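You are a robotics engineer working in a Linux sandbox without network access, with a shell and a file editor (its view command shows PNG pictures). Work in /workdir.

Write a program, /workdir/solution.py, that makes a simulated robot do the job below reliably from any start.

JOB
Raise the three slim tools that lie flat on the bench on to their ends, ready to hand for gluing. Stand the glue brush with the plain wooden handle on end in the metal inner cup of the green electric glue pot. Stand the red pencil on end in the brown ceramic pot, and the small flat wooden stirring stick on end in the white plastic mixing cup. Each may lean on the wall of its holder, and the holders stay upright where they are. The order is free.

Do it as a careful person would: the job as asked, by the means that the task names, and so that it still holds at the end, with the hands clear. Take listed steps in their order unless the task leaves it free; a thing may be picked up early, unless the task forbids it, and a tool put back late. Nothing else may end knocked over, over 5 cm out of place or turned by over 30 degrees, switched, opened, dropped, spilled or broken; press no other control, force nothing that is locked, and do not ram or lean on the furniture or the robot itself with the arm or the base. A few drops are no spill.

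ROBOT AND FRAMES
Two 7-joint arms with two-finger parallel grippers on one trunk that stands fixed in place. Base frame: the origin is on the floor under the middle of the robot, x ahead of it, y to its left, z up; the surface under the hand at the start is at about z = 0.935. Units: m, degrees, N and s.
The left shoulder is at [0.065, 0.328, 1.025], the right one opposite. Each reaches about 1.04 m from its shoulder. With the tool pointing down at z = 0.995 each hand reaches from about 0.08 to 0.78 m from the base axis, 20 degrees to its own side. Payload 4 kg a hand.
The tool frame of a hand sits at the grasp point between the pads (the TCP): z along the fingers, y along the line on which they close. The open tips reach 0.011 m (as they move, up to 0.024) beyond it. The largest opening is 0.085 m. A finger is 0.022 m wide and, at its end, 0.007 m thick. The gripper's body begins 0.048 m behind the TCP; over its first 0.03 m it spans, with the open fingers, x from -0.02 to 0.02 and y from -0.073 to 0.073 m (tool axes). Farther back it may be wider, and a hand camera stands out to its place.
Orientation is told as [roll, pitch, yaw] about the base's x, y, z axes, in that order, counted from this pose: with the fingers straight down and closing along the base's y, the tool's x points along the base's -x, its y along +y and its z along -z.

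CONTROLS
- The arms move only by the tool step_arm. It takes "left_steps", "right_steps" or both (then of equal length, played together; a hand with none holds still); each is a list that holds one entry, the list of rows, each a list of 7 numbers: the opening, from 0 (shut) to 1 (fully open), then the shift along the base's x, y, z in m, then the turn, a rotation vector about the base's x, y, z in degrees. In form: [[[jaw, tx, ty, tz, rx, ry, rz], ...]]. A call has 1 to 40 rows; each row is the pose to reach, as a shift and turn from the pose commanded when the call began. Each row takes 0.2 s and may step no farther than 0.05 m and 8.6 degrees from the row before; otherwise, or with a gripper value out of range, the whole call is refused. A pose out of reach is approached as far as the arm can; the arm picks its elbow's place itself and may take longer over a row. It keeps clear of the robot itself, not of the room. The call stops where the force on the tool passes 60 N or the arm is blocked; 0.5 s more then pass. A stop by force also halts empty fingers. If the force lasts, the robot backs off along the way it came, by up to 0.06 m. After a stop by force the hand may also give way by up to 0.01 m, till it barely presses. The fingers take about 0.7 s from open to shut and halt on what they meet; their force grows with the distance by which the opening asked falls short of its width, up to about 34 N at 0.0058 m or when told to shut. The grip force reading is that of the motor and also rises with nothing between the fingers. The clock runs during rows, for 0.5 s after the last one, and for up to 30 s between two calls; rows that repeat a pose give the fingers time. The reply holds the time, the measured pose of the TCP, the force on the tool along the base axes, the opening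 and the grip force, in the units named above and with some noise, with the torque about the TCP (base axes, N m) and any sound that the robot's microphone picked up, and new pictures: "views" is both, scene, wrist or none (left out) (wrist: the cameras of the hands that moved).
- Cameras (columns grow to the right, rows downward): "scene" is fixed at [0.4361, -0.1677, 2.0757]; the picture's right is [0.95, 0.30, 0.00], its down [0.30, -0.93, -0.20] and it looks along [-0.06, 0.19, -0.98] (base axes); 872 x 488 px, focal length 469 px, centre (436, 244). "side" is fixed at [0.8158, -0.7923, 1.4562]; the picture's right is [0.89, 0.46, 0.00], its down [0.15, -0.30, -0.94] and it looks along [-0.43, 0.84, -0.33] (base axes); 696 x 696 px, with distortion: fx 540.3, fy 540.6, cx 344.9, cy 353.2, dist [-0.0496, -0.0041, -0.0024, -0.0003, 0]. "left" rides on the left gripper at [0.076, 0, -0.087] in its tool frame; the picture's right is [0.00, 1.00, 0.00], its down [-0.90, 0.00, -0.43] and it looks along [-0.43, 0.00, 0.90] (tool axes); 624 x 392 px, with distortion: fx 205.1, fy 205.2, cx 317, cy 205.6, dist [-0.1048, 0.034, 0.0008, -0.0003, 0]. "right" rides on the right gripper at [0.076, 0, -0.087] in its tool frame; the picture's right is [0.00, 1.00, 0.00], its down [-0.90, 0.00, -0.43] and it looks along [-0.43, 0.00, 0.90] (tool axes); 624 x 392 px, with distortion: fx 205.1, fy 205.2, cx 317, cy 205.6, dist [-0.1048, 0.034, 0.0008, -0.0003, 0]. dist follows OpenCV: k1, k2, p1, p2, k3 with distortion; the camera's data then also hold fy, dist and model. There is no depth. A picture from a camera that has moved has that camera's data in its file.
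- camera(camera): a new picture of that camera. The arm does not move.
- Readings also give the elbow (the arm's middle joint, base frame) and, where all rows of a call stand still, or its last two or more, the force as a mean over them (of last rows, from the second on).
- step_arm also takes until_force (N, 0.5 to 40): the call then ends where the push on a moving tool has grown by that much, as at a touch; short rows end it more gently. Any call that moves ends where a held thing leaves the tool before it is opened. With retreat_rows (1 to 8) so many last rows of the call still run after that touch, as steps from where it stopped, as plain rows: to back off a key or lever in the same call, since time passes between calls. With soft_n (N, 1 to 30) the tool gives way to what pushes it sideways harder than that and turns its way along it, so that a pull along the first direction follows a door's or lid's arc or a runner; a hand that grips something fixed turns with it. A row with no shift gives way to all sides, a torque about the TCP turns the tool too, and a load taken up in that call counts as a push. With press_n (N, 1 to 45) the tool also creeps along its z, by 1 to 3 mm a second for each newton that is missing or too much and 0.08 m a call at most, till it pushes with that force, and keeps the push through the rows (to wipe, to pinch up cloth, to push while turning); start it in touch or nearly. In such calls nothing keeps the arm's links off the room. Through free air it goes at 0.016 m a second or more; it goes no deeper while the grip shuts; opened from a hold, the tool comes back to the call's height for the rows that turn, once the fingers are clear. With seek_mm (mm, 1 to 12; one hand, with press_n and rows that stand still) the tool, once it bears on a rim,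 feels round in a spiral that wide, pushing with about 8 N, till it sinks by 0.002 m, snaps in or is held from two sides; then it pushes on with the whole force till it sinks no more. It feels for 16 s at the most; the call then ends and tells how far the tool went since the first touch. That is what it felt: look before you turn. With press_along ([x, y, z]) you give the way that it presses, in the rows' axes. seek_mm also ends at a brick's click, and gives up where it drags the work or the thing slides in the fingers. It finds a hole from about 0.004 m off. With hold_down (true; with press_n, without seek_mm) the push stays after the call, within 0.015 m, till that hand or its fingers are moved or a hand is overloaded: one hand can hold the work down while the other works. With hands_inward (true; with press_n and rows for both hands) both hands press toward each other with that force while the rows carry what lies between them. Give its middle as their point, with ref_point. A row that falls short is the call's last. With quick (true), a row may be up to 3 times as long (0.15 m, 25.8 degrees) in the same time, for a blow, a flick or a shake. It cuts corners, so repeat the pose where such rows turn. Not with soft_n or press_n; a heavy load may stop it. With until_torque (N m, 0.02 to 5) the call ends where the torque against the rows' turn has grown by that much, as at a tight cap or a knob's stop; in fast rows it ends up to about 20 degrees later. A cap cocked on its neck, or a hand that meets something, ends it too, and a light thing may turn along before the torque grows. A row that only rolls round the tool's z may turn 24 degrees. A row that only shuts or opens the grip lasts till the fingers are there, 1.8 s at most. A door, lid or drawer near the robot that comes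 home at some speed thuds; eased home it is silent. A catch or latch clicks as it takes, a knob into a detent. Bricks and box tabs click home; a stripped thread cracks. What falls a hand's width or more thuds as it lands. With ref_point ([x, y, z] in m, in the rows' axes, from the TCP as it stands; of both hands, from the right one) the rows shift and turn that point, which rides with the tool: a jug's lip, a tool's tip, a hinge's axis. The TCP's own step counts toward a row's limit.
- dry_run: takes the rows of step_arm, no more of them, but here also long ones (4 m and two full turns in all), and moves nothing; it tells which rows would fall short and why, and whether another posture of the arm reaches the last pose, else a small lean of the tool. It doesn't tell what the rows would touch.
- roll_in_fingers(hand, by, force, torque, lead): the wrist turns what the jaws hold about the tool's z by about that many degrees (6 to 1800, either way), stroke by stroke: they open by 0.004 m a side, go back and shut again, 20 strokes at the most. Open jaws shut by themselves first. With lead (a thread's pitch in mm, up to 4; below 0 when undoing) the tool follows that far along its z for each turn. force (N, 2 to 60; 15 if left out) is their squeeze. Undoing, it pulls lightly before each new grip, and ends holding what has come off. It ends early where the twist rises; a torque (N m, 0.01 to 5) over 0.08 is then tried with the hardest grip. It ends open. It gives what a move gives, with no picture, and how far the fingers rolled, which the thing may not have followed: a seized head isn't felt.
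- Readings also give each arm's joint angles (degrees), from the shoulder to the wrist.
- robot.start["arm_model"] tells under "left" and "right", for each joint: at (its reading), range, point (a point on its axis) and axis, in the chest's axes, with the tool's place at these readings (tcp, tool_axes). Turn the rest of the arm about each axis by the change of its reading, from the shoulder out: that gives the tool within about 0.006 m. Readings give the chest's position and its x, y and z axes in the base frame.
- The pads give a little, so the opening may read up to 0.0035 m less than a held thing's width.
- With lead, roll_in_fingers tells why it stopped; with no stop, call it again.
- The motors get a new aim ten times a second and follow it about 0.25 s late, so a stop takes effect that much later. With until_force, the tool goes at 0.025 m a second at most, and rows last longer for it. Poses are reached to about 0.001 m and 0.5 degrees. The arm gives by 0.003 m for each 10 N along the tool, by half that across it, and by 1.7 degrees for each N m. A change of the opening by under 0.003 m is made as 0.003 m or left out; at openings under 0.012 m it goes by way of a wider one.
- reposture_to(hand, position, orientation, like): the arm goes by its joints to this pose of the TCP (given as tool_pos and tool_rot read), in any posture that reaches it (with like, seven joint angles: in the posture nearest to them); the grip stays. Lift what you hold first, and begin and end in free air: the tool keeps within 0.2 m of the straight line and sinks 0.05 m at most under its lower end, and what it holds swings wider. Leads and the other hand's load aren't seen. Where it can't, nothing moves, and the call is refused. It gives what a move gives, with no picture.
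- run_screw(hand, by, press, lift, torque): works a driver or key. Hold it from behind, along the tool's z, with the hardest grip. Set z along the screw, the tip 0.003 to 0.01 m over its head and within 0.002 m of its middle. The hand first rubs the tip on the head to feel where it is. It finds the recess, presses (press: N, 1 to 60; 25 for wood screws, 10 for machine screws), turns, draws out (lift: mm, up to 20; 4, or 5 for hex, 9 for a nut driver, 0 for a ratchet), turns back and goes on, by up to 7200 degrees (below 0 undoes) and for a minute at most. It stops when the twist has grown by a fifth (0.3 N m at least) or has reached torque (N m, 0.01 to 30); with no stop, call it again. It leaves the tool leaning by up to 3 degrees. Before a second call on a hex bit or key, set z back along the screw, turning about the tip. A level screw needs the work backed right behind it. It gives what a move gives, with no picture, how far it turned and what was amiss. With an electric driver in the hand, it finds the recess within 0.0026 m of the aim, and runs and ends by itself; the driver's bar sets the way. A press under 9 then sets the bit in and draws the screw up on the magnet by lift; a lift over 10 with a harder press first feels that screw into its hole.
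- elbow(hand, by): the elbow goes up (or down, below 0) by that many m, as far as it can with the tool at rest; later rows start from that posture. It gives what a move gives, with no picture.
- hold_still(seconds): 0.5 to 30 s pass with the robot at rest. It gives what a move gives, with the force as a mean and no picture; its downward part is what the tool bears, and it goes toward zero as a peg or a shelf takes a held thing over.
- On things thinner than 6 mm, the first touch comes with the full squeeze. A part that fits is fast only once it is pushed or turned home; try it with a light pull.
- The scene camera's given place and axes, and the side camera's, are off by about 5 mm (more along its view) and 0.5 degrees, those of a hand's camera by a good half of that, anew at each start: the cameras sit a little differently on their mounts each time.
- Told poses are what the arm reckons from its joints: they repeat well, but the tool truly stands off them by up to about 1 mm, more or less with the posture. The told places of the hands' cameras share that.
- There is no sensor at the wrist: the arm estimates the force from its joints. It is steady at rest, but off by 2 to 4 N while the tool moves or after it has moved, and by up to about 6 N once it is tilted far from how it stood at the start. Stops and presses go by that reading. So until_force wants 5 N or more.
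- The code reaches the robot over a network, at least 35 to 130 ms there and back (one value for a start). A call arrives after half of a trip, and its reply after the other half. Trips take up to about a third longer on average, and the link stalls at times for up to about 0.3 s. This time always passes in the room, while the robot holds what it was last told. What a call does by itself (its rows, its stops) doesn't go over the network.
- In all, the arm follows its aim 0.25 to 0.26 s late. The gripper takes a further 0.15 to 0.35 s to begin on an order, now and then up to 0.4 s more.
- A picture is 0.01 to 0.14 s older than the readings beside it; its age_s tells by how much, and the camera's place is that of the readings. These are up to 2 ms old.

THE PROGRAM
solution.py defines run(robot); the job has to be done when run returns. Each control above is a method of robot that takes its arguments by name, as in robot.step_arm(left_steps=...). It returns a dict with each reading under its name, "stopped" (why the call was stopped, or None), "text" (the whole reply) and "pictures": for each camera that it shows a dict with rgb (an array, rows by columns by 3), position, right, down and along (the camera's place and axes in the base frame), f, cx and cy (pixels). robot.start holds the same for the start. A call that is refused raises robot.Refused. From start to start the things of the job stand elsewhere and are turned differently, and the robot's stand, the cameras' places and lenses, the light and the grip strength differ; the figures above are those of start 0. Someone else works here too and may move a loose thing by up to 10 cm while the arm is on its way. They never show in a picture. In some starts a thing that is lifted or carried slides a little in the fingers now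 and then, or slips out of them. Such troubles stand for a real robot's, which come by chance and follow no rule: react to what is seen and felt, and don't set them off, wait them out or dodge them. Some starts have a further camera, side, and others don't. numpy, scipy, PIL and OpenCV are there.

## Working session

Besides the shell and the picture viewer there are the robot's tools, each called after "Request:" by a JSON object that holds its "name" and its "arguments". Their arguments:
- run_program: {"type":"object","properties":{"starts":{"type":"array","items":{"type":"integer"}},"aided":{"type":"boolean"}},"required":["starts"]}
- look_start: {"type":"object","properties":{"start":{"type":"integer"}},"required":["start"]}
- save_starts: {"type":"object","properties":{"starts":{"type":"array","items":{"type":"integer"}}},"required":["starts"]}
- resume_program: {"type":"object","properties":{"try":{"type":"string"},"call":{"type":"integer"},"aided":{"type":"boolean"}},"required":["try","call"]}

Start 0 reads:
clock: 0.0
left_tool_pos: [0.3736, 0.3353, 1.1288]
left_tool_rot: [0.1, 0.0, 0.0]
left_ft_force: [0.0, 0.0, 0.0]
left_ft_torque: [0.0, 0.0, 0.0]
left_opening: 0.0853
left_gripper_force: 0.1
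left_joint angles: [113.2, -37.9, 63.3, 92.8, 34.4, 103.8, 133.5]
left_elbow: [0.1681, 0.5599, 1.3612]
right_tool_pos: [0.3735, -0.3352, 1.1292]
right_tool_rot: [0.0, 0.0, 0.0]
right_ft_force: [0.0, 0.0, 0.0]
right_ft_torque: [0.0, 0.0, 0.0]
right_opening: 0.0853
right_gripper_force: 0.0
right_joint angles: [104.6, -28.0, 69.9, 92.8, 26.4, 96.7, 146.2]
right_elbow: [0.1181, -0.5141, 1.399]
chest position: [-0.0, -0.0002, 1.0245]
chest axes: [[1.0, 0.0, 0.0], [0.0, 1.0, 0.0], [0.0, 0.0, 1.0]]
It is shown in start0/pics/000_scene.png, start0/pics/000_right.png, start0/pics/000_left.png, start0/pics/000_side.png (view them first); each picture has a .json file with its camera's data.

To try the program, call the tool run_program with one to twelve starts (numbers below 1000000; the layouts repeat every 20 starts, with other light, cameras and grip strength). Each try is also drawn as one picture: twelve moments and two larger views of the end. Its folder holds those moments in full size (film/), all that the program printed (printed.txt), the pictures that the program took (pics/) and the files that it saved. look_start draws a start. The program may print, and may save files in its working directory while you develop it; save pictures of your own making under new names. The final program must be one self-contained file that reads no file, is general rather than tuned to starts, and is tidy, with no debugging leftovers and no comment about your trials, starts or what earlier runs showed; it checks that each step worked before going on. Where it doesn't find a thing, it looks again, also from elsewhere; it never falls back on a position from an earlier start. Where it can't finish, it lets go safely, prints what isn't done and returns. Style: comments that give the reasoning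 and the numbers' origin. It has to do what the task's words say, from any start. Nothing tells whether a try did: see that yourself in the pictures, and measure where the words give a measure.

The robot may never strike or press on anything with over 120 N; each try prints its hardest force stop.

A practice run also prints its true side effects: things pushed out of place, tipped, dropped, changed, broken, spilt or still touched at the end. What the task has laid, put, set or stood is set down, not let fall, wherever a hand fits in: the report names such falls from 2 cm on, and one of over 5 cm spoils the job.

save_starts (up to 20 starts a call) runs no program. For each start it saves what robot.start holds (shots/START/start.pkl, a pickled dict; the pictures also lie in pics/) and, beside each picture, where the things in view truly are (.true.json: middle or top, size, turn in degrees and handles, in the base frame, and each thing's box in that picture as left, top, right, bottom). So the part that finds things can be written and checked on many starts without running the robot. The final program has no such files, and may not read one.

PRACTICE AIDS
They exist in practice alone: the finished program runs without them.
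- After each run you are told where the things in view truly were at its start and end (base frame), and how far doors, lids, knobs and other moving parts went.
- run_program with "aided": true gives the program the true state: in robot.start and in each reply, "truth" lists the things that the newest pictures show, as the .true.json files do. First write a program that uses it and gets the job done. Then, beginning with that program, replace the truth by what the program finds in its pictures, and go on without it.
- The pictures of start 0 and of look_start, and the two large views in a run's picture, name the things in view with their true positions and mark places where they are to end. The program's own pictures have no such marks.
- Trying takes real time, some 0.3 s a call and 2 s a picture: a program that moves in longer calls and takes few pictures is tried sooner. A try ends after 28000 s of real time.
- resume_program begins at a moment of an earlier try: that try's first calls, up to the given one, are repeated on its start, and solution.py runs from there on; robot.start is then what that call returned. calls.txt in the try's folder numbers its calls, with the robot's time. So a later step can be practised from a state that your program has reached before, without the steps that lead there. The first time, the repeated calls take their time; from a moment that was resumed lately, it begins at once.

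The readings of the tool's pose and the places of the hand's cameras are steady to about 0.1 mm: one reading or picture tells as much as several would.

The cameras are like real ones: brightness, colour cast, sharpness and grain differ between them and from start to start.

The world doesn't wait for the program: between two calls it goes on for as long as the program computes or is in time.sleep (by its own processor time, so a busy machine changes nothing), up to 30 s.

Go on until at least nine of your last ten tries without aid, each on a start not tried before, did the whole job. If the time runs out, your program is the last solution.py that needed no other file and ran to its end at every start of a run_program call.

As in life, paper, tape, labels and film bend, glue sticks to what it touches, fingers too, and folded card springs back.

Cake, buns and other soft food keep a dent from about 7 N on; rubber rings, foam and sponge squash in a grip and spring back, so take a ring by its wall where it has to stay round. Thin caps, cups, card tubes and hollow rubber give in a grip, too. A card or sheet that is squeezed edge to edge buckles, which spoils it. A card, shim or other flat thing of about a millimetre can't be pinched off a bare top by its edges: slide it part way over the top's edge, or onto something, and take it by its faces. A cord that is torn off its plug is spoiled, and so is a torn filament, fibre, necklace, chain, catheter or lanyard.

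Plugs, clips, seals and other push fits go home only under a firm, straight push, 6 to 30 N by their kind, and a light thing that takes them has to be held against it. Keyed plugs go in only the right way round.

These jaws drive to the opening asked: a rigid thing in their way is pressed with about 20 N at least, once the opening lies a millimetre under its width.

```bash
cd /workdir; ls -laR . | head -50; cat start0/pics/*.json; nproc; python3 -V; python3 -c "import cv2, scipy, numpy; print(cv2.__version__, scipy.__version__, numpy.__version__)"; pip list 2>/dev/null
```

```text
.:
total 16
drwxr-xr-x  4 agent agent 4096 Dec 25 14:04 .
drwxr-xr-x 22 root  root  4096 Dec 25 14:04 ..
drwxr-xr-x  2 agent agent 4096 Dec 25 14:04 pics
drwxr-xr-x  3 agent agent 4096 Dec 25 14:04 start0

./pics:
total 8
drwxr-xr-x 2 agent agent 4096 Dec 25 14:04 .
drwxr-xr-x 4 agent agent 4096 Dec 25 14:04 ..

./start0:
total 12
drwxr-xr-x 3 agent agent 4096 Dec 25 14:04 .
drwxr-xr-x 4 agent agent 4096 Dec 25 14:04 ..
drwxr-xr-x 2 agent agent 4096 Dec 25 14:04 pics

./start0/pics:
total 1984
drwxr-xr-x 2 agent agent   4096 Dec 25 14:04 .
drwxr-xr-x 3 agent agent   4096 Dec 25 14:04 ..
-rw-r--r-- 1 agent agent    274 Jan  1  1970 000_left.json
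-rw-r--r-- 1 agent agent 355393 Jan  1  1970 000_left.png
-rw-r--r-- 1 agent agent    276 Jan  1  1970 000_right.json
-rw-r--r-- 1 agent agent 392765 Jan  1  1970 000_right.png
-rw-r--r-- 1 agent agent    197 Jan  1  1970 000_scene.json
-rw-r--r-- 1 agent agent 663755 Jan  1  1970 000_scene.png
-rw-r--r-- 1 agent agent    278 Jan  1  1970 000_side.json
-rw-r--r-- 1 agent agent 587913 Jan  1  1970 000_side.png
{"position": [0.2968, 0.3352, 1.2156], "right": [-0.0018, 1.0, -0.0006], "down": [0.9029, 0.0019, 0.4298], "along": [0.4298, 0.0002, -0.9029], "f": 205.1, "cx": 317.0, "cy": 205.6, "fy": 205.2, "dist": [-0.1048, 0.034, 0.0008, -0.0003, 0], "model": "radial", "age_s": 0.025}{"position": [0.2975, -0.3357, 1.2159], "right": [-0.0012, 1.0, -0.0015], "down": [0.9024, 0.0018, 0.4309], "along": [0.4309, -0.0008, -0.9024], "f": 205.1, "cx": 317.0, "cy": 205.6, "fy": 205.2, "dist": [-0.1048, 0.034, 0.0008, -0.0003, 0], "model": "radial", "age_s": 0.029}{"position": [0.4361, -0.1677, 2.0757], "right": [0.9531, 0.3027, 0.0], "down": [0.2968, -0.9345, -0.1965], "along": [-0.0595, 0.1873, -0.9805], "f": 468.6, "cx": 436.0, "cy": 244.0, "age_s": 0.05}{"position": [0.8158, -0.7923, 1.4562], "right": [0.8877, 0.4603, 0.0], "down": [0.153, -0.2952, -0.9431], "along": [-0.4341, 0.8372, -0.3325], "f": 540.3, "cx": 344.9, "cy": 353.2, "fy": 540.6, "dist": [-0.0496, -0.0041, -0.0024, -0.0003, 0], "model": "radial", "age_s": 0.051}2
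Python 3.13.15
4.12.0 1.16.1 2.3.5
```

View /workdir/start0/pics/000_scene.png

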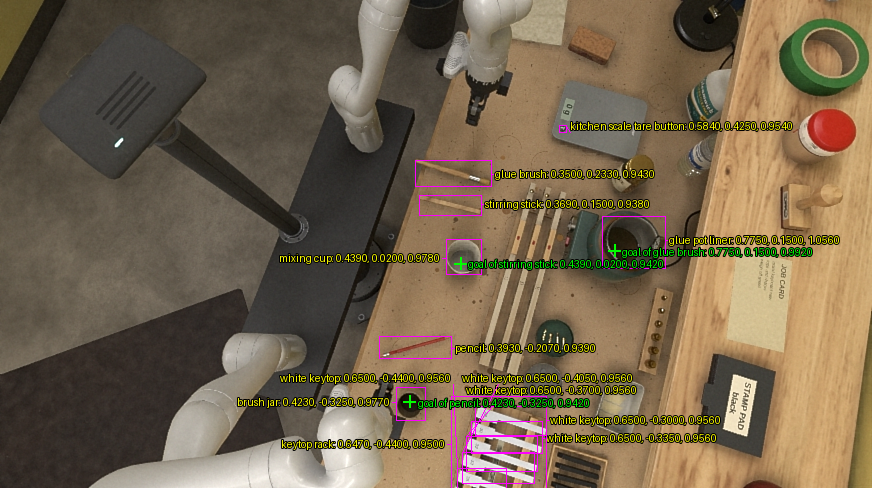

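View /workdir/start0/pics/000_right.png

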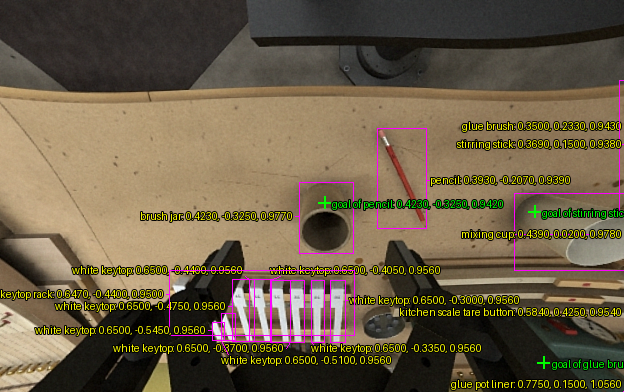

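View /workdir/start0/pics/000_left.png

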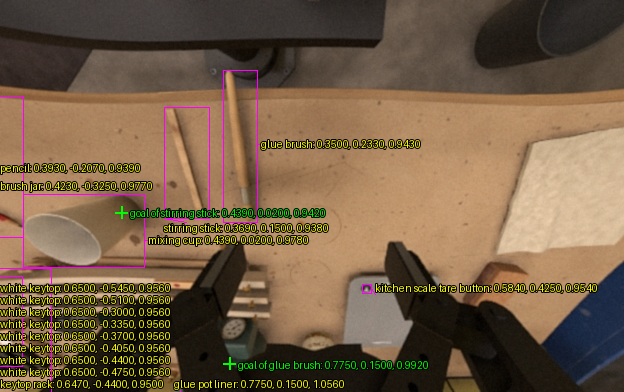

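View /workdir/start0/pics/000_side.png

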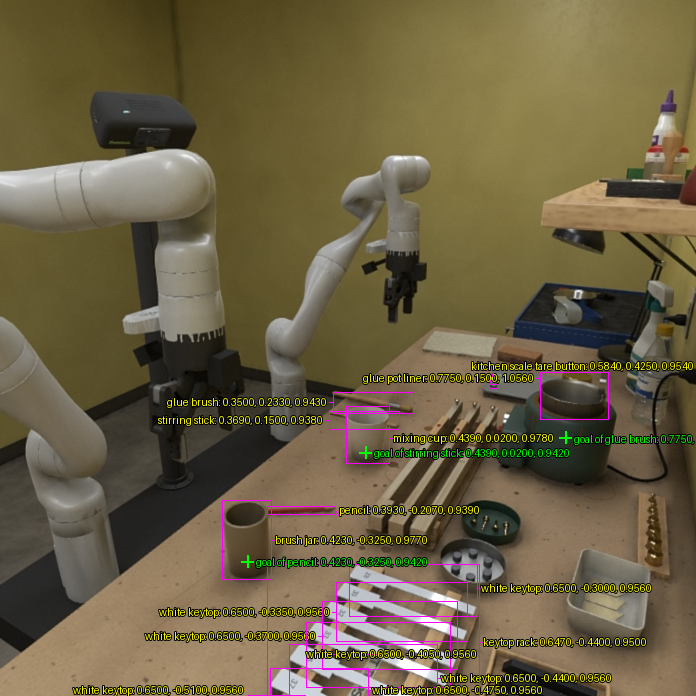

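Request:
{"name": "save_starts", "arguments": {"starts": [0,1,2,3,4,5,6,7,8,9,10,11,12,13,14,15,16,17,18,19]}}

```text
shots/0: start.pkl, pics/000_scene.true.json, pics/000_right.true.json, pics/000_left.true.json, pics/000_side.true.json
shots/1: start.pkl, pics/000_scene.true.json, pics/000_right.true.json, pics/000_left.true.json, pics/000_side.true.json
shots/2: start.pkl, pics/000_scene.true.json, pics/000_right.true.json, pics/000_left.true.json, pics/000_side.true.json
shots/3: start.pkl, pics/000_scene.true.json, pics/000_right.true.json, pics/000_left.true.json, pics/000_side.true.json
shots/4: start.pkl, pics/000_scene.true.json, pics/000_right.true.json, pics/000_left.true.json, pics/000_side.true.json
shots/5: start.pkl, pics/000_scene.true.json, pics/000_right.true.json, pics/000_left.true.json, pics/000_side.true.json
shots/6: start.pkl, pics/000_scene.true.json, pics/000_right.true.json, pics/000_left.true.json, pics/000_side.true.json
shots/7: start.pkl, pics/000_scene.true.json, pics/000_right.true.json, pics/000_left.true.json, pics/000_side.true.json
shots/8: start.pkl, pics/000_scene.true.json, pics/000_right.true.json, pics/000_left.true.json, pics/000_side.true.json
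shots/9: start.pkl, pics/000_scene.true.json, pics/000_right.true.json, pics/000_left.true.json, pics/000_side.true.json
shots/10: start.pkl, pics/000_scene.true.json, pics/000_right.true.json, pics/000_left.true.json, pics/000_side.true.json
shots/11: start.pkl, pics/000_scene.true.json, pics/000_right.true.json, pics/000_left.true.json, pics/000_side.true.json
shots/12: start.pkl, pics/000_scene.true.json, pics/000_right.true.json, pics/000_left.true.json, pics/000_side.true.json
shots/13: start.pkl, pics/000_scene.true.json, pics/000_right.true.json, pics/000_left.true.json, pics/000_side.true.json
shots/14: start.pkl, pics/000_scene.true.json, pics/000_right.true.json, pics/000_left.true.json, pics/000_side.true.json
shots/15: start.pkl, pics/000_scene.true.json, pics/000_right.true.json, pics/000_left.true.json, pics/000_side.true.json
shots/16: start.pkl, pics/000_scene.true.json, pics/000_right.true.json, pics/000_left.true.json, pics/000_side.true.json
shots/17: start.pkl, pics/000_scene.true.json, pics/000_right.true.json, pics/000_left.true.json, pics/000_side.true.json
shots/18: start.pkl, pics/000_scene.true.json, pics/000_right.true.json, pics/000_left.true.json, pics/000_side.true.json
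shots/19: start.pkl, pics/000_scene.true.json, pics/000_right.true.json, pics/000_left.true.json, pics/000_side.true.json
```

```bash
cd /workdir; ls shots/0 shots/0/pics; cat shots/0/pics/000_scene.true.json; python3 -c "
import pickle
s=pickle.load(open('shots/0/start.pkl','rb'))
for k,v in s.items():
    if k=='pictures':
        for c,p in v.items(): print(c,{a:(b if a!='rgb' else b.shape) for a,b in p.items()})
    else: print(k,repr(v))
"
```

```text
shots/0:
pics
start.pkl

shots/0/pics:
000_left.json
000_left.png
000_left.true.json
000_right.json
000_right.png
000_right.true.json
000_scene.json
000_scene.png
000_scene.true.json
000_side.json
000_side.png
000_side.true.json
{"time_s": 0.0, "things": [{"name": "glue brush", "centre": [0.35, 0.233, 0.943], "size": [0.016, 0.016, 0.2], "yaw": -90.0, "tilt": 90, "foot_top_z": [0.934, 0.952], "box": [415, 160, 491, 186]}, {"name": "glue pot liner", "centre": [0.775, 0.15, 1.056], "size": [0.11, 0.107, 0.143], "yaw": -90.0, "tilt": 0, "foot_top_z": [0.985, 1.128], "box": [602, 216, 665, 268]}, {"name": "stirring stick", "centre": [0.369, 0.15, 0.938], "size": [0.16, 0.012, 0.006], "yaw": -177.0, "tilt": 0, "foot_top_z": [0.935, 0.941], "box": [419, 195, 481, 215]}, {"name": "mixing cup", "centre": [0.439, 0.02, 0.978], "size": [0.078, 0.076, 0.085], "yaw": -39.0, "tilt": 0, "foot_top_z": [0.935, 1.02], "box": [446, 239, 481, 274]}, {"name": "pencil", "centre": [0.393, -0.207, 0.939], "size": [0.172, 0.008, 0.008], "yaw": 33.0, "tilt": 0, "foot_top_z": [0.935, 0.943], "box": [379, 336, 451, 358]}, {"name": "brush jar", "centre": [0.423, -0.325, 0.977], "size": [0.06, 0.06, 0.085], "yaw": 175.0, "tilt": 0, "foot_top_z": [0.935, 1.02], "box": [396, 387, 425, 420]}, {"name": "kitchen scale tare button", "centre": [0.584,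 0.425, 0.954], "handles": [[0.584, 0.425, 0.956]], "moves": "slides", "axis": [0.0, 0.0, -1.0], "now": -0.0, "shut_open": [0.0, 0.002], "box": [559, 125, 566, 132]}, {"name": "white keytop", "centre": [0.65, -0.335, 0.956], "size": [0.023, 0.157, 0.022], "yaw": -90.0, "tilt": 0, "foot_top_z": [0.945, 0.967], "box": [471, 421, 542, 453]}, {"name": "white keytop", "centre": [0.65, -0.37, 0.956], "size": [0.023, 0.157, 0.022], "yaw": -90.0, "tilt": 0, "foot_top_z": [0.945, 0.967], "box": [466, 436, 537, 471]}, {"name": "white keytop", "centre": [0.65, -0.3, 0.956], "size": [0.023, 0.157, 0.022], "yaw": -90.0, "tilt": 0, "foot_top_z": [0.945, 0.967], "box": [475, 406, 546, 435]}, {"name": "white keytop", "centre": [0.65, -0.405, 0.956], "size": [0.023, 0.157, 0.022], "yaw": -90.0, "tilt": 0, "foot_top_z": [0.945, 0.967], "box": [462, 452, 534, 483]}, {"name": "white keytop", "centre": [0.65, -0.44, 0.956], "size": [0.023, 0.157, 0.022], "yaw": -90.0, "tilt": 0, "foot_top_z": [0.945, 0.967], "box": [457, 468, 506, 488]}, {"name": "white keytop", "centre": [0.65, -0.475, 0.956], "size": [0.023, 0.157, 0.022], "yaw": -90.0, "tilt": 0, "foot_top_z": [0.945, 0.967]}, {"name": "keytop rack", "centre": [0.647, -0.44, 0.95], "size": [0.34, 0.165, 0.03], "yaw": -90.0, "tilt": 0, "foot_top_z": [0.935, 0.965], "box": [451, 396, 546, 488]}, {"name": "white keytop", "centre": [0.65, -0.51, 0.956], "size": [0.023, 0.157, 0.022], "yaw": -90.0, "tilt": 0, "foot_top_z": [0.945, 0.967]}, {"name": "white keytop", "centre": [0.65, -0.545, 0.956], "size": [0.023, 0.157, 0.022], "yaw": -90.0, "tilt": 0, "foot_top_z": [0.945, 0.967]}]}stopped None
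text 'clock: 0.0\nleft_tool_pos: [0.3736, 0.3353, 1.1288]\nleft_tool_rot: [0.1, 0.0, 0.0]\nleft_ft_force: [0.0, 0.0, 0.0]\nleft_ft_torque: [0.0, 0.0, 0.0]\nleft_opening: 0.0853\nleft_gripper_force: 0.1\nleft_joint angles: [113.2, -37.9, 63.3, 92.8, 34.4, 103.8, 133.5]\nleft_elbow: [0.1681, 0.5599, 1.3612]\nright_tool_pos: [0.3735, -0.3352, 1.1292]\nright_tool_rot: [0.0, 0.0, 0.0]\nright_ft_force: [0.0, 0.0, 0.0]\nright_ft_torque: [0.0, 0.0, 0.0]\nright_opening: 0.0853\nright_gripper_force: 0.0\nright_joint angles: [104.6, -28.0, 69.9, 92.8, 26.4, 96.7, 146.2]\nright_elbow: [0.1181, -0.5141, 1.399]\nchest position: [-0.0, -0.0002, 1.0245]\nchest axes: [[1.0, 0.0, 0.0], [0.0, 1.0, 0.0], [0.0, 0.0, 1.0]]'
clock 0.0
left_tool_pos [0.3736, 0.3353, 1.1288]
left_tool_rot [0.1, 0.0, 0.0]
left_ft_force [0.0, 0.0, 0.0]
left_ft_torque [0.0, 0.0, 0.0]
left_opening 0.0853
left_gripper_force 0.1
left_joint angles [113.2, -37.9, 63.3, 92.8, 34.4, 103.8, 133.5]
left_elbow [0.1681, 0.5599, 1.3612]
right_tool_pos [0.3735, -0.3352, 1.1292]
right_tool_rot [0.0, 0.0, 0.0]
right_ft_force [0.0, 0.0, 0.0]
right_ft_torque [0.0, 0.0, 0.0]
right_opening 0.0853
right_gripper_force 0.0
right_joint angles [104.6, -28.0, 69.9, 92.8, 26.4, 96.7, 146.2]
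right_elbow [0.1181, -0.5141, 1.399]
chest position [-0.0, -0.0002, 1.0245]
chest axes [[1.0, 0.0, 0.0], [0.0, 1.0, 0.0], [0.0, 0.0, 1.0]]
scene {'position': array([ 0.4361, -0.1677,  2.0757]), 'right': array([0.9531, 0.3027, 0.    ]), 'down': array([ 0.2968, -0.9345, -0.1965]), 'along': array([-0.0595,  0.1873, -0.9805]), 'f': 468.6, 'cx': 436.0, 'cy': 244.0, 'age_s': 0.05, 'rgb': (488, 872, 3)}
right {'position': array([ 0.2975, -0.3357,  1.2159]), 'right': array([-0.0012,  1.    , -0.0015]), 'down': array([0.9024, 0.0018, 0.4309]), 'along': array([ 4.309e-01, -8.000e-04, -9.024e-01]), 'f': 205.1, 'cx': 317.0, 'cy': 205.6, 'fy': 205.2, 'dist': array([-0.1048,  0.034 ,  0.0008, -0.0003,  0.    ]), 'model': 'radial', 'age_s': 0.029, 'rgb': (392, 624, 3)}
left {'position': array([0.2968, 0.3352, 1.2156]), 'right': array([-1.8e-03,  1.0e+00, -6.0e-04]), 'down': array([0.9029, 0.0019, 0.4298]), 'along': array([ 4.298e-01,  2.000e-04, -9.029e-01]), 'f': 205.1, 'cx': 317.0, 'cy': 205.6, 'fy': 205.2, 'dist': array([-0.1048,  0.034 ,  0.0008, -0.0003,  0.    ]), 'model': 'radial', 'age_s': 0.025, 'rgb': (392, 624, 3)}
side {'position': array([ 0.8158, -0.7923,  1.4562]), 'right': array([0.8877, 0.4603, 0.    ]), 'down': array([ 0.153 , -0.2952, -0.9431]), 'along': array([-0.4341,  0.8372, -0.3325]), 'f': 540.3, 'cx': 344.9, 'cy': 353.2, 'fy': 540.6, 'dist': array([-0.0496, -0.0041, -0.0024, -0.0003,  0.    ]), 'model': 'radial', 'age_s': 0.051, 'rgb': (696, 696, 3)}
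arm_model {'left': {'at': [113.18, -37.85, 63.3, 92.81, 34.36, 103.75, 133.51], 'range': [[-175.0, 175.0], [-126.0, 126.0], [-175.0, 175.0], [2.0, 145.0], [-175.0, 175.0], [-117.0, 117.0], [-175.0, 175.0]], 'point': [[0.06, 0.33, -0.1284], [0.0649, 0.3279, 0.0], [0.1216, 0.4441, 0.1661], [0.168, 0.5597, 0.3357], [0.3031, 0.4099, 0.3885], [0.3738, 0.3351, 0.4136], [0.3736, 0.3351, 0.2462]], 'axis': [[0.0, 0.0, -1.0], [0.9193, -0.3936, 0.0], [0.2415, 0.5641, 0.7896], [0.6907, 0.4716, -0.5482], [0.669, -0.7046, 0.2367], [0.7252, 0.6886, 0.0002], [-0.0006, 0.001, -1.0]], 'slides': [False, False, False, False, False, False, False], 'tcp': [0.3735, 0.3353, 0.1041], 'tool_axes': [[-1.0, -0.0001, 0.0006], [-0.0001, 1.0, 0.0009], [-0.0006, 0.001, -1.0]]}, 'right': {'at': [104.58, -28.02, 69.87, 92.85, 26.38, 96.74, 146.22], 'range': [[-175.0, 175.0], [-126.0, 126.0], [-175.0, 175.0], [2.0, 145.0], [-175.0, 175.0], [-117.0, 117.0], [-175.0, 175.0]], 'point': [[0.06, -0.33, -0.1284], [0.0652, -0.3286, 0.0], [0.0963, -0.4227, 0.1857], [0.1177, -0.5138, 0.3742], [0.2863, -0.3941, 0.4016], [0.3736, -0.3355, 0.414], [0.3735, -0.3353, 0.2466]], 'axis': [[0.0, 0.0, 1.0], [-0.9678, -0.2517, 0.0], [-0.1183, 0.4547, -0.8828], [-0.5417, 0.7156, 0.4411], [-0.8253, -0.5523, -0.1176], [-0.5561, 0.8311, -0.0002], [-0.0002, 0.0, 1.0]], 'slides': [False, False, False, False, False, False, False], 'tcp': [0.3736, -0.3353, 0.1045], 'tool_axes': [[-1.0, 0.0, -0.0002], [0.0, 1.0, 0.0], [0.0002, 0.0, -1.0]]}}
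```

```bash
cd /workdir; cat > truth.py <<'E'
import json,glob,pickle,numpy as np
def truth(s,root='shots'):
    T={}
    for f in sorted(glob.glob(f'{root}/{s}/pics/*.true.json')):
        for t in json.load(open(f))['things']:
            T.setdefault(t['name'],t)
    return T
def start(s,root='shots'): return pickle.load(open(f'{root}/{s}/start.pkl','rb'))
E
python3 -c "
from truth import *
for s in range(20):
    T=truth(s); S=start(s)
    print(s,list(S['pictures']),S['left_tool_pos'],S['right_tool_pos'],S['pictures']['scene']['position'],S['pictures']['scene']['f'],S['pictures']['left']['f'], S['chest position'])
    for n in ['glue brush','glue pot liner','stirring stick','mixing cup','pencil','brush jar']:
        t=T.get(n)
        print('   ',n,t and (t['centre'],t['size'],t['yaw'],t['tilt'],t['foot_top_z']))
    print('    others',[k for k in T if k not in ['glue brush','glue pot liner','stirring stick','mixing cup','pencil','brush jar']])
"
python3 -c "
import cv2,numpy as np
for g in range(4):
    ims=[cv2.imread(f'shots/{s}/pics/000_scene.png') for s in range(g*6,min(20,g*6+6))]
    ims=[cv2.resize(i,(872,488)) for i in ims]
    while len(ims)<6: ims.append(ims[0]*0)
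    cv2.imwrite(f'pics/m{g}.png',np.vstack([np.hstack(ims[i:i+2]) for i in (0,2,4)]))
"
```

```text
0 ['scene', 'right', 'left', 'side'] [0.3736, 0.3353, 1.1288] [0.3735, -0.3352, 1.1292] [ 0.4361 -0.1677  2.0757] 468.6 205.1 [-0.0, -0.0002, 1.0245]
    glue brush ([0.35, 0.233, 0.943], [0.016, 0.016, 0.2], -90.0, 90, [0.934, 0.952])
    glue pot liner ([0.775, 0.15, 1.056], [0.11, 0.107, 0.143], -90.0, 0, [0.985, 1.128])
    stirring stick ([0.369, 0.15, 0.938], [0.16, 0.012, 0.006], -177.0, 0, [0.935, 0.941])
    mixing cup ([0.439, 0.02, 0.978], [0.078, 0.076, 0.085], -39.0, 0, [0.935, 1.02])
    pencil ([0.393, -0.207, 0.939], [0.172, 0.008, 0.008], 33.0, 0, [0.935, 0.943])
    brush jar ([0.423, -0.325, 0.977], [0.06, 0.06, 0.085], 175.0, 0, [0.935, 1.02])
    others ['kitchen scale tare button', 'white keytop', 'keytop rack']
1 ['scene', 'right', 'left', 'side'] [0.3736, 0.3355, 1.1297] [0.3738, -0.3358, 1.1298] [ 0.1596 -0.2683  2.0635] 404.6 205.1 [-0.0001, -0.0001, 1.0249]
    glue brush ([0.3, 0.233, 0.943], [0.016, 0.016, 0.2], -90.0, 90, [0.934, 0.952])
    glue pot liner ([0.725, 0.15, 1.056], [0.11, 0.107, 0.143], -90.0, 0, [0.985, 1.128])
    stirring stick ([0.339, -0.058, 0.938], [0.16, 0.012, 0.006], -154.0, 0, [0.935, 0.941])
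    mixing cup ([0.266, 0.103, 0.978], [0.078, 0.076, 0.085], 83.0, 0, [0.935, 1.02])
    pencil ([0.262, -0.362, 0.939], [0.172, 0.008, 0.008], 68.0, 0, [0.935, 0.943])
    brush jar ([0.28, -0.206, 0.977], [0.06, 0.06, 0.085], -3.0, 0, [0.935, 1.02])
    others ['kitchen scale tare button', 'white keytop', 'keytop rack']
2 ['scene', 'right', 'left', 'side'] [0.3736, 0.3349, 1.1294] [0.3734, -0.3349, 1.1291] [ 0.5251 -0.2304  2.054 ] 670.4 205.1 [-0.0002, -0.0001, 1.0248]
    glue brush ([0.25, 0.283, 0.943], [0.016, 0.016, 0.2], -90.0, 90, [0.934, 0.952])
    glue pot liner ([0.675, 0.2, 1.056], [0.11, 0.107, 0.143], -90.0, 0, [0.985, 1.128])
    stirring stick ([0.224, 0.119, 0.938], [0.16, 0.012, 0.006], 107.0, 0, [0.935, 0.941])
    mixing cup ([0.353, 0.192, 0.978], [0.078, 0.076, 0.085], 165.0, 0, [0.935, 1.02])
    pencil ([0.278, -0.037, 0.939], [0.172, 0.008, 0.008], -1.0, 0, [0.935, 0.943])
    brush jar ([0.353, 0.04, 0.977], [0.06, 0.06, 0.085], -96.0, 0, [0.935, 1.02])
    others ['white keytop', 'kitchen scale tare button', 'keytop rack']
3 ['scene', 'right', 'left', 'side'] [0.3741, 0.3352, 1.1296] [0.3735, -0.3353, 1.1294] [ 0.26   -0.1941  2.047 ] 506.6 205.1 [0.0001, 0.0001, 1.0248]
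    glue brush ([0.3, 0.233, 0.943], [0.016, 0.016, 0.2], -90.0, 90, [0.934, 0.952])
    glue pot liner ([0.725, 0.15, 1.056], [0.11, 0.107, 0.143], -90.0, 0, [0.985, 1.128])
    stirring stick ([0.286, 0.04, 0.938], [0.16, 0.012, 0.006], -104.0, 0, [0.935, 0.941])
    mixing cup ([0.402, 0.127, 0.978], [0.078, 0.076, 0.085], 82.0, 0, [0.935, 1.02])
    pencil ([0.412, -0.244, 0.939], [0.172, 0.008, 0.008], 9.0, 0, [0.935, 0.943])
    brush jar ([0.336, -0.133, 0.977], [0.06, 0.06, 0.085], -101.0, 0, [0.935, 1.02])
    others ['kitchen scale tare button', 'white keytop', 'keytop rack']
4 ['scene', 'right', 'left', 'side'] [0.3737, 0.3347, 1.1293] [0.3737, -0.3353, 1.1293] [ 0.4949 -0.1499  2.0585] 526.8 205.1 [-0.0001, -0.0001, 1.0247]
    glue brush ([0.35, 0.183, 0.943], [0.016, 0.016, 0.2], -90.0, 90, [0.934, 0.952])
    glue pot liner ([0.775, 0.1, 1.056], [0.11, 0.107, 0.143], -90.0, 0, [0.985, 1.128])
    stirring stick ([0.321, 0.075, 0.938], [0.16, 0.012, 0.006], -68.0, 0, [0.935, 0.941])
    mixing cup ([0.466, -0.03, 0.978], [0.078, 0.076, 0.085], -27.0, 0, [0.935, 1.02])
    pencil ([0.351, -0.245, 0.939], [0.172, 0.008, 0.008], -134.0, 0, [0.935, 0.943])
    brush jar ([0.436, -0.134, 0.977], [0.06, 0.06, 0.085], -87.0, 0, [0.935, 1.02])
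    others ['kitchen scale tare button', 'white keytop', 'kitchen scale', 'keytop rack', 'key lead']
5 ['scene', 'right', 'left', 'side'] [0.3728, 0.3347, 1.129] [0.3739, -0.3349, 1.1298] [ 0.1297 -0.0803  2.0098] 386.5 205.1 [-0.0001, 0.0, 1.0248]
    glue brush ([0.35, 0.233, 0.943], [0.016, 0.016, 0.2], -90.0, 90, [0.934, 0.952])
    glue pot liner ([0.775, 0.15, 1.056], [0.11, 0.107, 0.143], -90.0, 0, [0.985, 1.128])
    stirring stick ([0.344, -0.119, 0.938], [0.16, 0.012, 0.006], 90.0, 0, [0.935, 0.941])
    mixing cup ([0.438, 0.138, 0.978], [0.078, 0.076, 0.085], -134.0, 0, [0.935, 1.02])
    pencil ([0.413, -0.12, 0.939], [0.172, 0.008, 0.008], -105.0, 0, [0.935, 0.943])
    brush jar ([0.442, -0.259, 0.977], [0.06, 0.06, 0.085], -148.0, 0, [0.935, 1.02])
    others ['kitchen scale tare button', 'white keytop', 'keytop rack']
6 ['scene', 'right', 'left', 'side'] [0.3738, 0.335, 1.1294] [0.3738, -0.3353, 1.1295] [ 0.514  -0.0555  2.0963] 385.5 205.1 [0.0, 0.0001, 1.0248]
    glue brush ([0.35, 0.183, 0.943], [0.016, 0.016, 0.2], -90.0, 90, [0.934, 0.952])
    glue pot liner ([0.775, 0.1, 1.056], [0.11, 0.107, 0.143], -90.0, 0, [0.985, 1.128])
    stirring stick ([0.347, 0.067, 0.938], [0.16, 0.012, 0.006], 80.0, 0, [0.935, 0.941])
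    mixing cup ([0.466, 0.09, 0.978], [0.078, 0.076, 0.085], 71.0, 0, [0.935, 1.02])
    pencil ([0.419, -0.364, 0.939], [0.172, 0.008, 0.008], -20.0, 0, [0.935, 0.943])
    brush jar ([0.322, -0.28, 0.977], [0.06, 0.06, 0.085], -92.0, 0, [0.935, 1.02])
    others ['kitchen scale tare button', 'white keytop', 'kitchen scale', 'keytop rack', 'key lead']
7 ['scene', 'right', 'left', 'side'] [0.3737, 0.3356, 1.1293] [0.3736, -0.3353, 1.1296] [0.3911 0.0538 2.0811] 478.6 205.1 [-0.0002, -0.0001, 1.0247]
    glue brush ([0.3, 0.183, 0.943], [0.016, 0.016, 0.2], -90.0, 90, [0.934, 0.952])
    glue pot liner ([0.725, 0.1, 1.056], [0.11, 0.107, 0.143], -90.0, 0, [0.985, 1.128])
    stirring stick ([0.346, -0.022, 0.938], [0.16, 0.012, 0.006], -10.0, 0, [0.935, 0.941])
    mixing cup ([0.374, 0.088, 0.978], [0.078, 0.076, 0.085], -9.0, 0, [0.935, 1.02])
    pencil ([0.365, -0.295, 0.939], [0.172, 0.008, 0.008], -76.0, 0, [0.935, 0.943])
    brush jar ([0.406, -0.157, 0.977], [0.06, 0.06, 0.085], 89.0, 0, [0.935, 1.02])
    others ['kitchen scale tare button', 'white keytop', 'kitchen scale', 'key lead', 'keytop rack']
8 ['scene', 'right', 'left', 'side'] [0.3739, 0.3352, 1.1297] [0.3735, -0.3352, 1.1293] [ 0.1011 -0.1121  2.0589] 344.9 205.1 [-0.0, -0.0001, 1.0248]
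    glue brush ([0.25, 0.233, 0.943], [0.016, 0.016, 0.2], -90.0, 90, [0.934, 0.952])
    glue pot liner ([0.675, 0.15, 1.056], [0.11, 0.107, 0.143], -90.0, 0, [0.985, 1.128])
    stirring stick ([0.261, -0.032, 0.938], [0.16, 0.012, 0.006], -35.0, 0, [0.935, 0.941])
    mixing cup ([0.368, 0.302, 0.978], [0.078, 0.076, 0.085], 172.0, 0, [0.935, 1.02])
    pencil ([0.329, -0.383, 0.939], [0.172, 0.008, 0.008], 7.0, 0, [0.935, 0.943])
    brush jar ([0.268, -0.295, 0.977], [0.06, 0.06, 0.085], 95.0, 0, [0.935, 1.02])
    others ['kitchen scale tare button', 'white keytop', 'keytop rack', 'kitchen scale']
9 ['scene', 'right', 'left', 'side'] [0.3734, 0.3352, 1.129] [0.3737, -0.3355, 1.1294] [0.5224 0.2847 2.0322] 670.4 205.1 [-0.0, 0.0, 1.0248]
    glue brush ([0.35, 0.183, 0.943], [0.016, 0.016, 0.2], -90.0, 90, [0.934, 0.952])
    glue pot liner ([0.775, 0.1, 1.056], [0.11, 0.107, 0.143], -90.0, 0, [0.985, 1.128])
    stirring stick ([0.391, 0.224, 0.938], [0.16, 0.012, 0.006], 172.0, 0, [0.935, 0.941])
    mixing cup ([0.456, 0.093, 0.978], [0.078, 0.076, 0.085], -65.0, 0, [0.935, 1.02])
    pencil ([0.489, -0.308, 0.939], [0.172, 0.008, 0.008], 82.0, 0, [0.935, 0.943])
    brush jar ([0.453, -0.097, 0.977], [0.06, 0.06, 0.085], -60.0, 0, [0.935, 1.02])
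    others ['kitchen scale tare button', 'white keytop', 'kitchen scale', 'keytop rack', 'key lead']
10 ['scene', 'right', 'left', 'side'] [0.3737, 0.3355, 1.1294] [0.3739, -0.3354, 1.129] [0.2313 0.0751 2.0548] 399.7 205.1 [-0.0001, 0.0001, 1.0249]
    glue brush ([0.3, 0.233, 0.943], [0.016, 0.016, 0.2], -90.0, 90, [0.934, 0.952])
    glue pot liner ([0.725, 0.15, 1.056], [0.11, 0.107, 0.143], -90.0, 0, [0.985, 1.128])
    stirring stick ([0.296, 0.071, 0.938], [0.16, 0.012, 0.006], 49.0, 0, [0.935, 0.941])
    mixing cup ([0.414, 0.141, 0.978], [0.078, 0.076, 0.085], -102.0, 0, [0.935, 1.02])
    pencil ([0.346, -0.062, 0.939], [0.172, 0.008, 0.008], -13.0, 0, [0.935, 0.943])
    brush jar ([0.402, -0.216, 0.977], [0.06, 0.06, 0.085], 176.0, 0, [0.935, 1.02])
    others ['kitchen scale tare button', 'white keytop', 'keytop rack']
11 ['scene', 'right', 'left', 'side'] [0.3734, 0.3355, 1.1291] [0.3737, -0.3357, 1.1291] [0.0388 0.016  2.0148] 425.2 205.1 [0.0001, 0.0001, 1.0247]
    glue brush ([0.3, 0.233, 0.943], [0.016, 0.016, 0.2], -90.0, 90, [0.934, 0.952])
    glue pot liner ([0.725, 0.15, 1.056], [0.11, 0.107, 0.143], -90.0, 0, [0.985, 1.128])
    stirring stick ([0.262, 0.007, 0.938], [0.16, 0.012, 0.006], -102.0, 0, [0.935, 0.941])
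    mixing cup ([0.412, 0.129, 0.978], [0.078, 0.076, 0.085], 14.0, 0, [0.935, 1.02])
    pencil ([0.317, -0.26, 0.939], [0.172, 0.008, 0.008], 130.0, 0, [0.935, 0.943])
    brush jar ([0.414, 0.026, 0.977], [0.06, 0.06, 0.085], 122.0, 0, [0.935, 1.02])
    others ['kitchen scale tare button', 'white keytop', 'keytop rack']
12 ['scene', 'right', 'left', 'side'] [0.3732, 0.3354, 1.1286] [0.3735, -0.3351, 1.1293] [0.52   0.1349 2.088 ] 426.6 205.1 [-0.0001, 0.0002, 1.0247]
    glue brush ([0.35, 0.233, 0.943], [0.016, 0.016, 0.2], -90.0, 90, [0.934, 0.952])
    glue pot liner ([0.775, 0.15, 1.056], [0.11, 0.107, 0.143], -90.0, 0, [0.985, 1.128])
    stirring stick ([0.341, -0.009, 0.938], [0.16, 0.012, 0.006], -43.0, 0, [0.935, 0.941])
    mixing cup ([0.4, 0.127, 0.978], [0.078, 0.076, 0.085], -137.0, 0, [0.935, 1.02])
    pencil ([0.392, -0.404, 0.939], [0.172, 0.008, 0.008], 24.0, 0, [0.935, 0.943])
    brush jar ([0.501, -0.313, 0.977], [0.06, 0.06, 0.085], 153.0, 0, [0.935, 1.02])
    others ['kitchen scale tare button', 'white keytop', 'keytop rack']
13 ['scene', 'right', 'left', 'side'] [0.3736, 0.3353, 1.1292] [0.3729, -0.3355, 1.1288] [0.124  0.0439 2.0216] 402.4 205.1 [-0.0001, 0.0, 1.0249]
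    glue brush ([0.3, 0.233, 0.943], [0.016, 0.016, 0.2], -90.0, 90, [0.934, 0.952])
    glue pot liner ([0.725, 0.15, 1.056], [0.11, 0.107, 0.143], -90.0, 0, [0.985, 1.128])
    stirring stick ([0.308, -0.01, 0.938], [0.16, 0.012, 0.006], -101.0, 0, [0.935, 0.941])
    mixing cup ([0.41, 0.032, 0.978], [0.078, 0.076, 0.085], 0.0, 0, [0.935, 1.02])
    pencil ([0.299, -0.219, 0.939], [0.172, 0.008, 0.008], -171.0, 9, [0.934, 0.943])
    brush jar ([0.435, -0.174, 0.977], [0.06, 0.06, 0.085], 170.0, 0, [0.935, 1.02])
    others ['kitchen scale tare button', 'white keytop', 'keytop rack']
14 ['scene', 'right', 'left', 'side'] [0.3734, 0.3359, 1.1294] [0.3736, -0.3355, 1.1292] [0.1291 0.1194 2.0133] 399.0 205.1 [-0.0, -0.0001, 1.0248]
    glue brush ([0.3, 0.233, 0.943], [0.016, 0.016, 0.2], -90.0, 90, [0.934, 0.952])
    glue pot liner ([0.725, 0.15, 1.056], [0.11, 0.107, 0.143], -90.0, 0, [0.985, 1.128])
    stirring stick ([0.359, 0.078, 0.938], [0.16, 0.012, 0.006], 88.0, 0, [0.935, 0.941])
    mixing cup ([0.426, 0.001, 0.978], [0.078, 0.076, 0.085], -3.0, 0, [0.935, 1.02])
    pencil ([0.36, -0.254, 0.939], [0.172, 0.008, 0.008], -173.0, 0, [0.935, 0.943])
    brush jar ([0.32, -0.178, 0.977], [0.06, 0.06, 0.085], -105.0, 0, [0.935, 1.02])
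    others ['kitchen scale tare button', 'white keytop', 'keytop rack']
15 ['scene', 'right', 'left', 'side'] [0.3734, 0.3354, 1.1284] [0.3737, -0.3355, 1.1291] [ 0.3565 -0.1748  2.0515] 551.5 205.1 [0.0001, -0.0002, 1.0246]
    glue brush ([0.3, 0.233, 0.943], [0.016, 0.016, 0.2], -90.0, 90, [0.934, 0.952])
    glue pot liner ([0.725, 0.15, 1.056], [0.11, 0.107, 0.143], -90.0, 0, [0.985, 1.128])
    stirring stick ([0.388, 0.014, 0.938], [0.16, 0.012, 0.006], -159.0, 0, [0.935, 0.941])
    mixing cup ([0.387, 0.12, 0.978], [0.078, 0.076, 0.085], -35.0, 0, [0.935, 1.02])
    pencil ([0.262, -0.06, 0.939], [0.172, 0.008, 0.008], 81.0, 0, [0.935, 0.943])
    brush jar ([0.392, -0.214, 0.977], [0.06, 0.06, 0.085], 163.0, 0, [0.935, 1.02])
    others ['kitchen scale tare button', 'white keytop', 'keytop rack']
16 ['scene', 'right', 'left', 'side'] [0.374, 0.335, 1.1295] [0.3736, -0.3351, 1.1294] [ 0.064  -0.0547  2.0277] 456.1 205.1 [0.0, -0.0, 1.0247]
    glue brush ([0.25, 0.233, 0.943], [0.016, 0.016, 0.2], -90.0, 90, [0.934, 0.952])
    glue pot liner ([0.675, 0.15, 1.056], [0.11, 0.107, 0.143], -90.0, 0, [0.985, 1.128])
    stirring stick ([0.239, -0.063, 0.938], [0.16, 0.012, 0.006], -178.0, 0, [0.935, 0.941])
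    mixing cup ([0.363, 0.014, 0.978], [0.078, 0.076, 0.085], -58.0, 0, [0.935, 1.02])
    pencil ([0.26, -0.228, 0.939], [0.172, 0.008, 0.008], 73.0, 0, [0.935, 0.943])
    brush jar ([0.382, -0.219, 0.977], [0.06, 0.06, 0.085], -104.0, 0, [0.935, 1.02])
    others ['kitchen scale tare button', 'white keytop', 'keytop rack', 'kitchen scale']
17 ['scene', 'right', 'left', 'side'] [0.3738, 0.336, 1.1291] [0.3736, -0.3352, 1.1295] [ 0.2967 -0.1407  2.1215] 458.0 205.1 [-0.0001, 0.0, 1.0247]
    glue brush ([0.3, 0.233, 0.943], [0.016, 0.016, 0.2], -90.0, 90, [0.934, 0.952])
    glue pot liner ([0.725, 0.15, 1.056], [0.11, 0.107, 0.143], -90.0, 0, [0.985, 1.128])
    stirring stick ([0.304, 0.133, 0.938], [0.16, 0.012, 0.006], 40.0, 0, [0.935, 0.941])
    mixing cup ([0.366, 0.003, 0.978], [0.078, 0.076, 0.085], -44.0, 0, [0.935, 1.02])
    pencil ([0.26, -0.361, 0.939], [0.172, 0.008, 0.008], -96.0, 0, [0.935, 0.943])
    brush jar ([0.401, -0.142, 0.977], [0.06, 0.06, 0.085], -57.0, 0, [0.935, 1.02])
    others ['kitchen scale tare button', 'white keytop', 'keytop rack']
18 ['scene', 'right', 'left', 'side'] [0.3732, 0.3356, 1.1291] [0.3736, -0.3353, 1.1294] [0.337  0.1483 2.047 ] 468.1 205.1 [-0.0, -0.0, 1.0247]
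    glue brush ([0.35, 0.183, 0.943], [0.016, 0.016, 0.2], -90.0, 90, [0.934, 0.952])
    glue pot liner ([0.775, 0.1, 1.056], [0.11, 0.107, 0.143], -90.0, 0, [0.985, 1.128])
    stirring stick ([0.333, 0.085, 0.938], [0.16, 0.012, 0.006], -148.0, 0, [0.935, 0.941])
    mixing cup ([0.483, -0.051, 0.978], [0.078, 0.076, 0.085], 179.0, 0, [0.935, 1.02])
    pencil ([0.403, -0.159, 0.939], [0.172, 0.008, 0.008], -162.0, 0, [0.935, 0.943])
    brush jar ([0.463, -0.306, 0.977], [0.06, 0.06, 0.085], -88.0, 0, [0.935, 1.02])
    others ['kitchen scale tare button', 'white keytop', 'kitchen scale', 'keytop rack', 'key lead']
19 ['scene', 'right', 'left', 'side'] [0.3734, 0.3353, 1.1291] [0.3737, -0.3352, 1.1293] [ 0.5792 -0.1986  2.0876] 481.4 205.1 [-0.0001, 0.0002, 1.0248]
    glue brush ([0.35, 0.233, 0.943], [0.016, 0.016, 0.2], -90.0, 90, [0.934, 0.952])
    glue pot liner ([0.775, 0.15, 1.056], [0.11, 0.107, 0.143], -90.0, 0, [0.985, 1.128])
    stirring stick ([0.45, -0.08, 0.938], [0.16, 0.012, 0.006], -80.0, 0, [0.935, 0.941])
    mixing cup ([0.429, 0.089, 0.978], [0.078, 0.076, 0.085], -65.0, 0, [0.935, 1.02])
    pencil ([0.448, -0.353, 0.939], [0.172, 0.008, 0.008], 124.0, 0, [0.935, 0.943])
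    brush jar ([0.479, -0.219, 0.977], [0.06, 0.06, 0.085], -66.0, 0, [0.935, 1.02])
    others ['kitchen scale tare button', 'white keytop', 'keytop rack']
```

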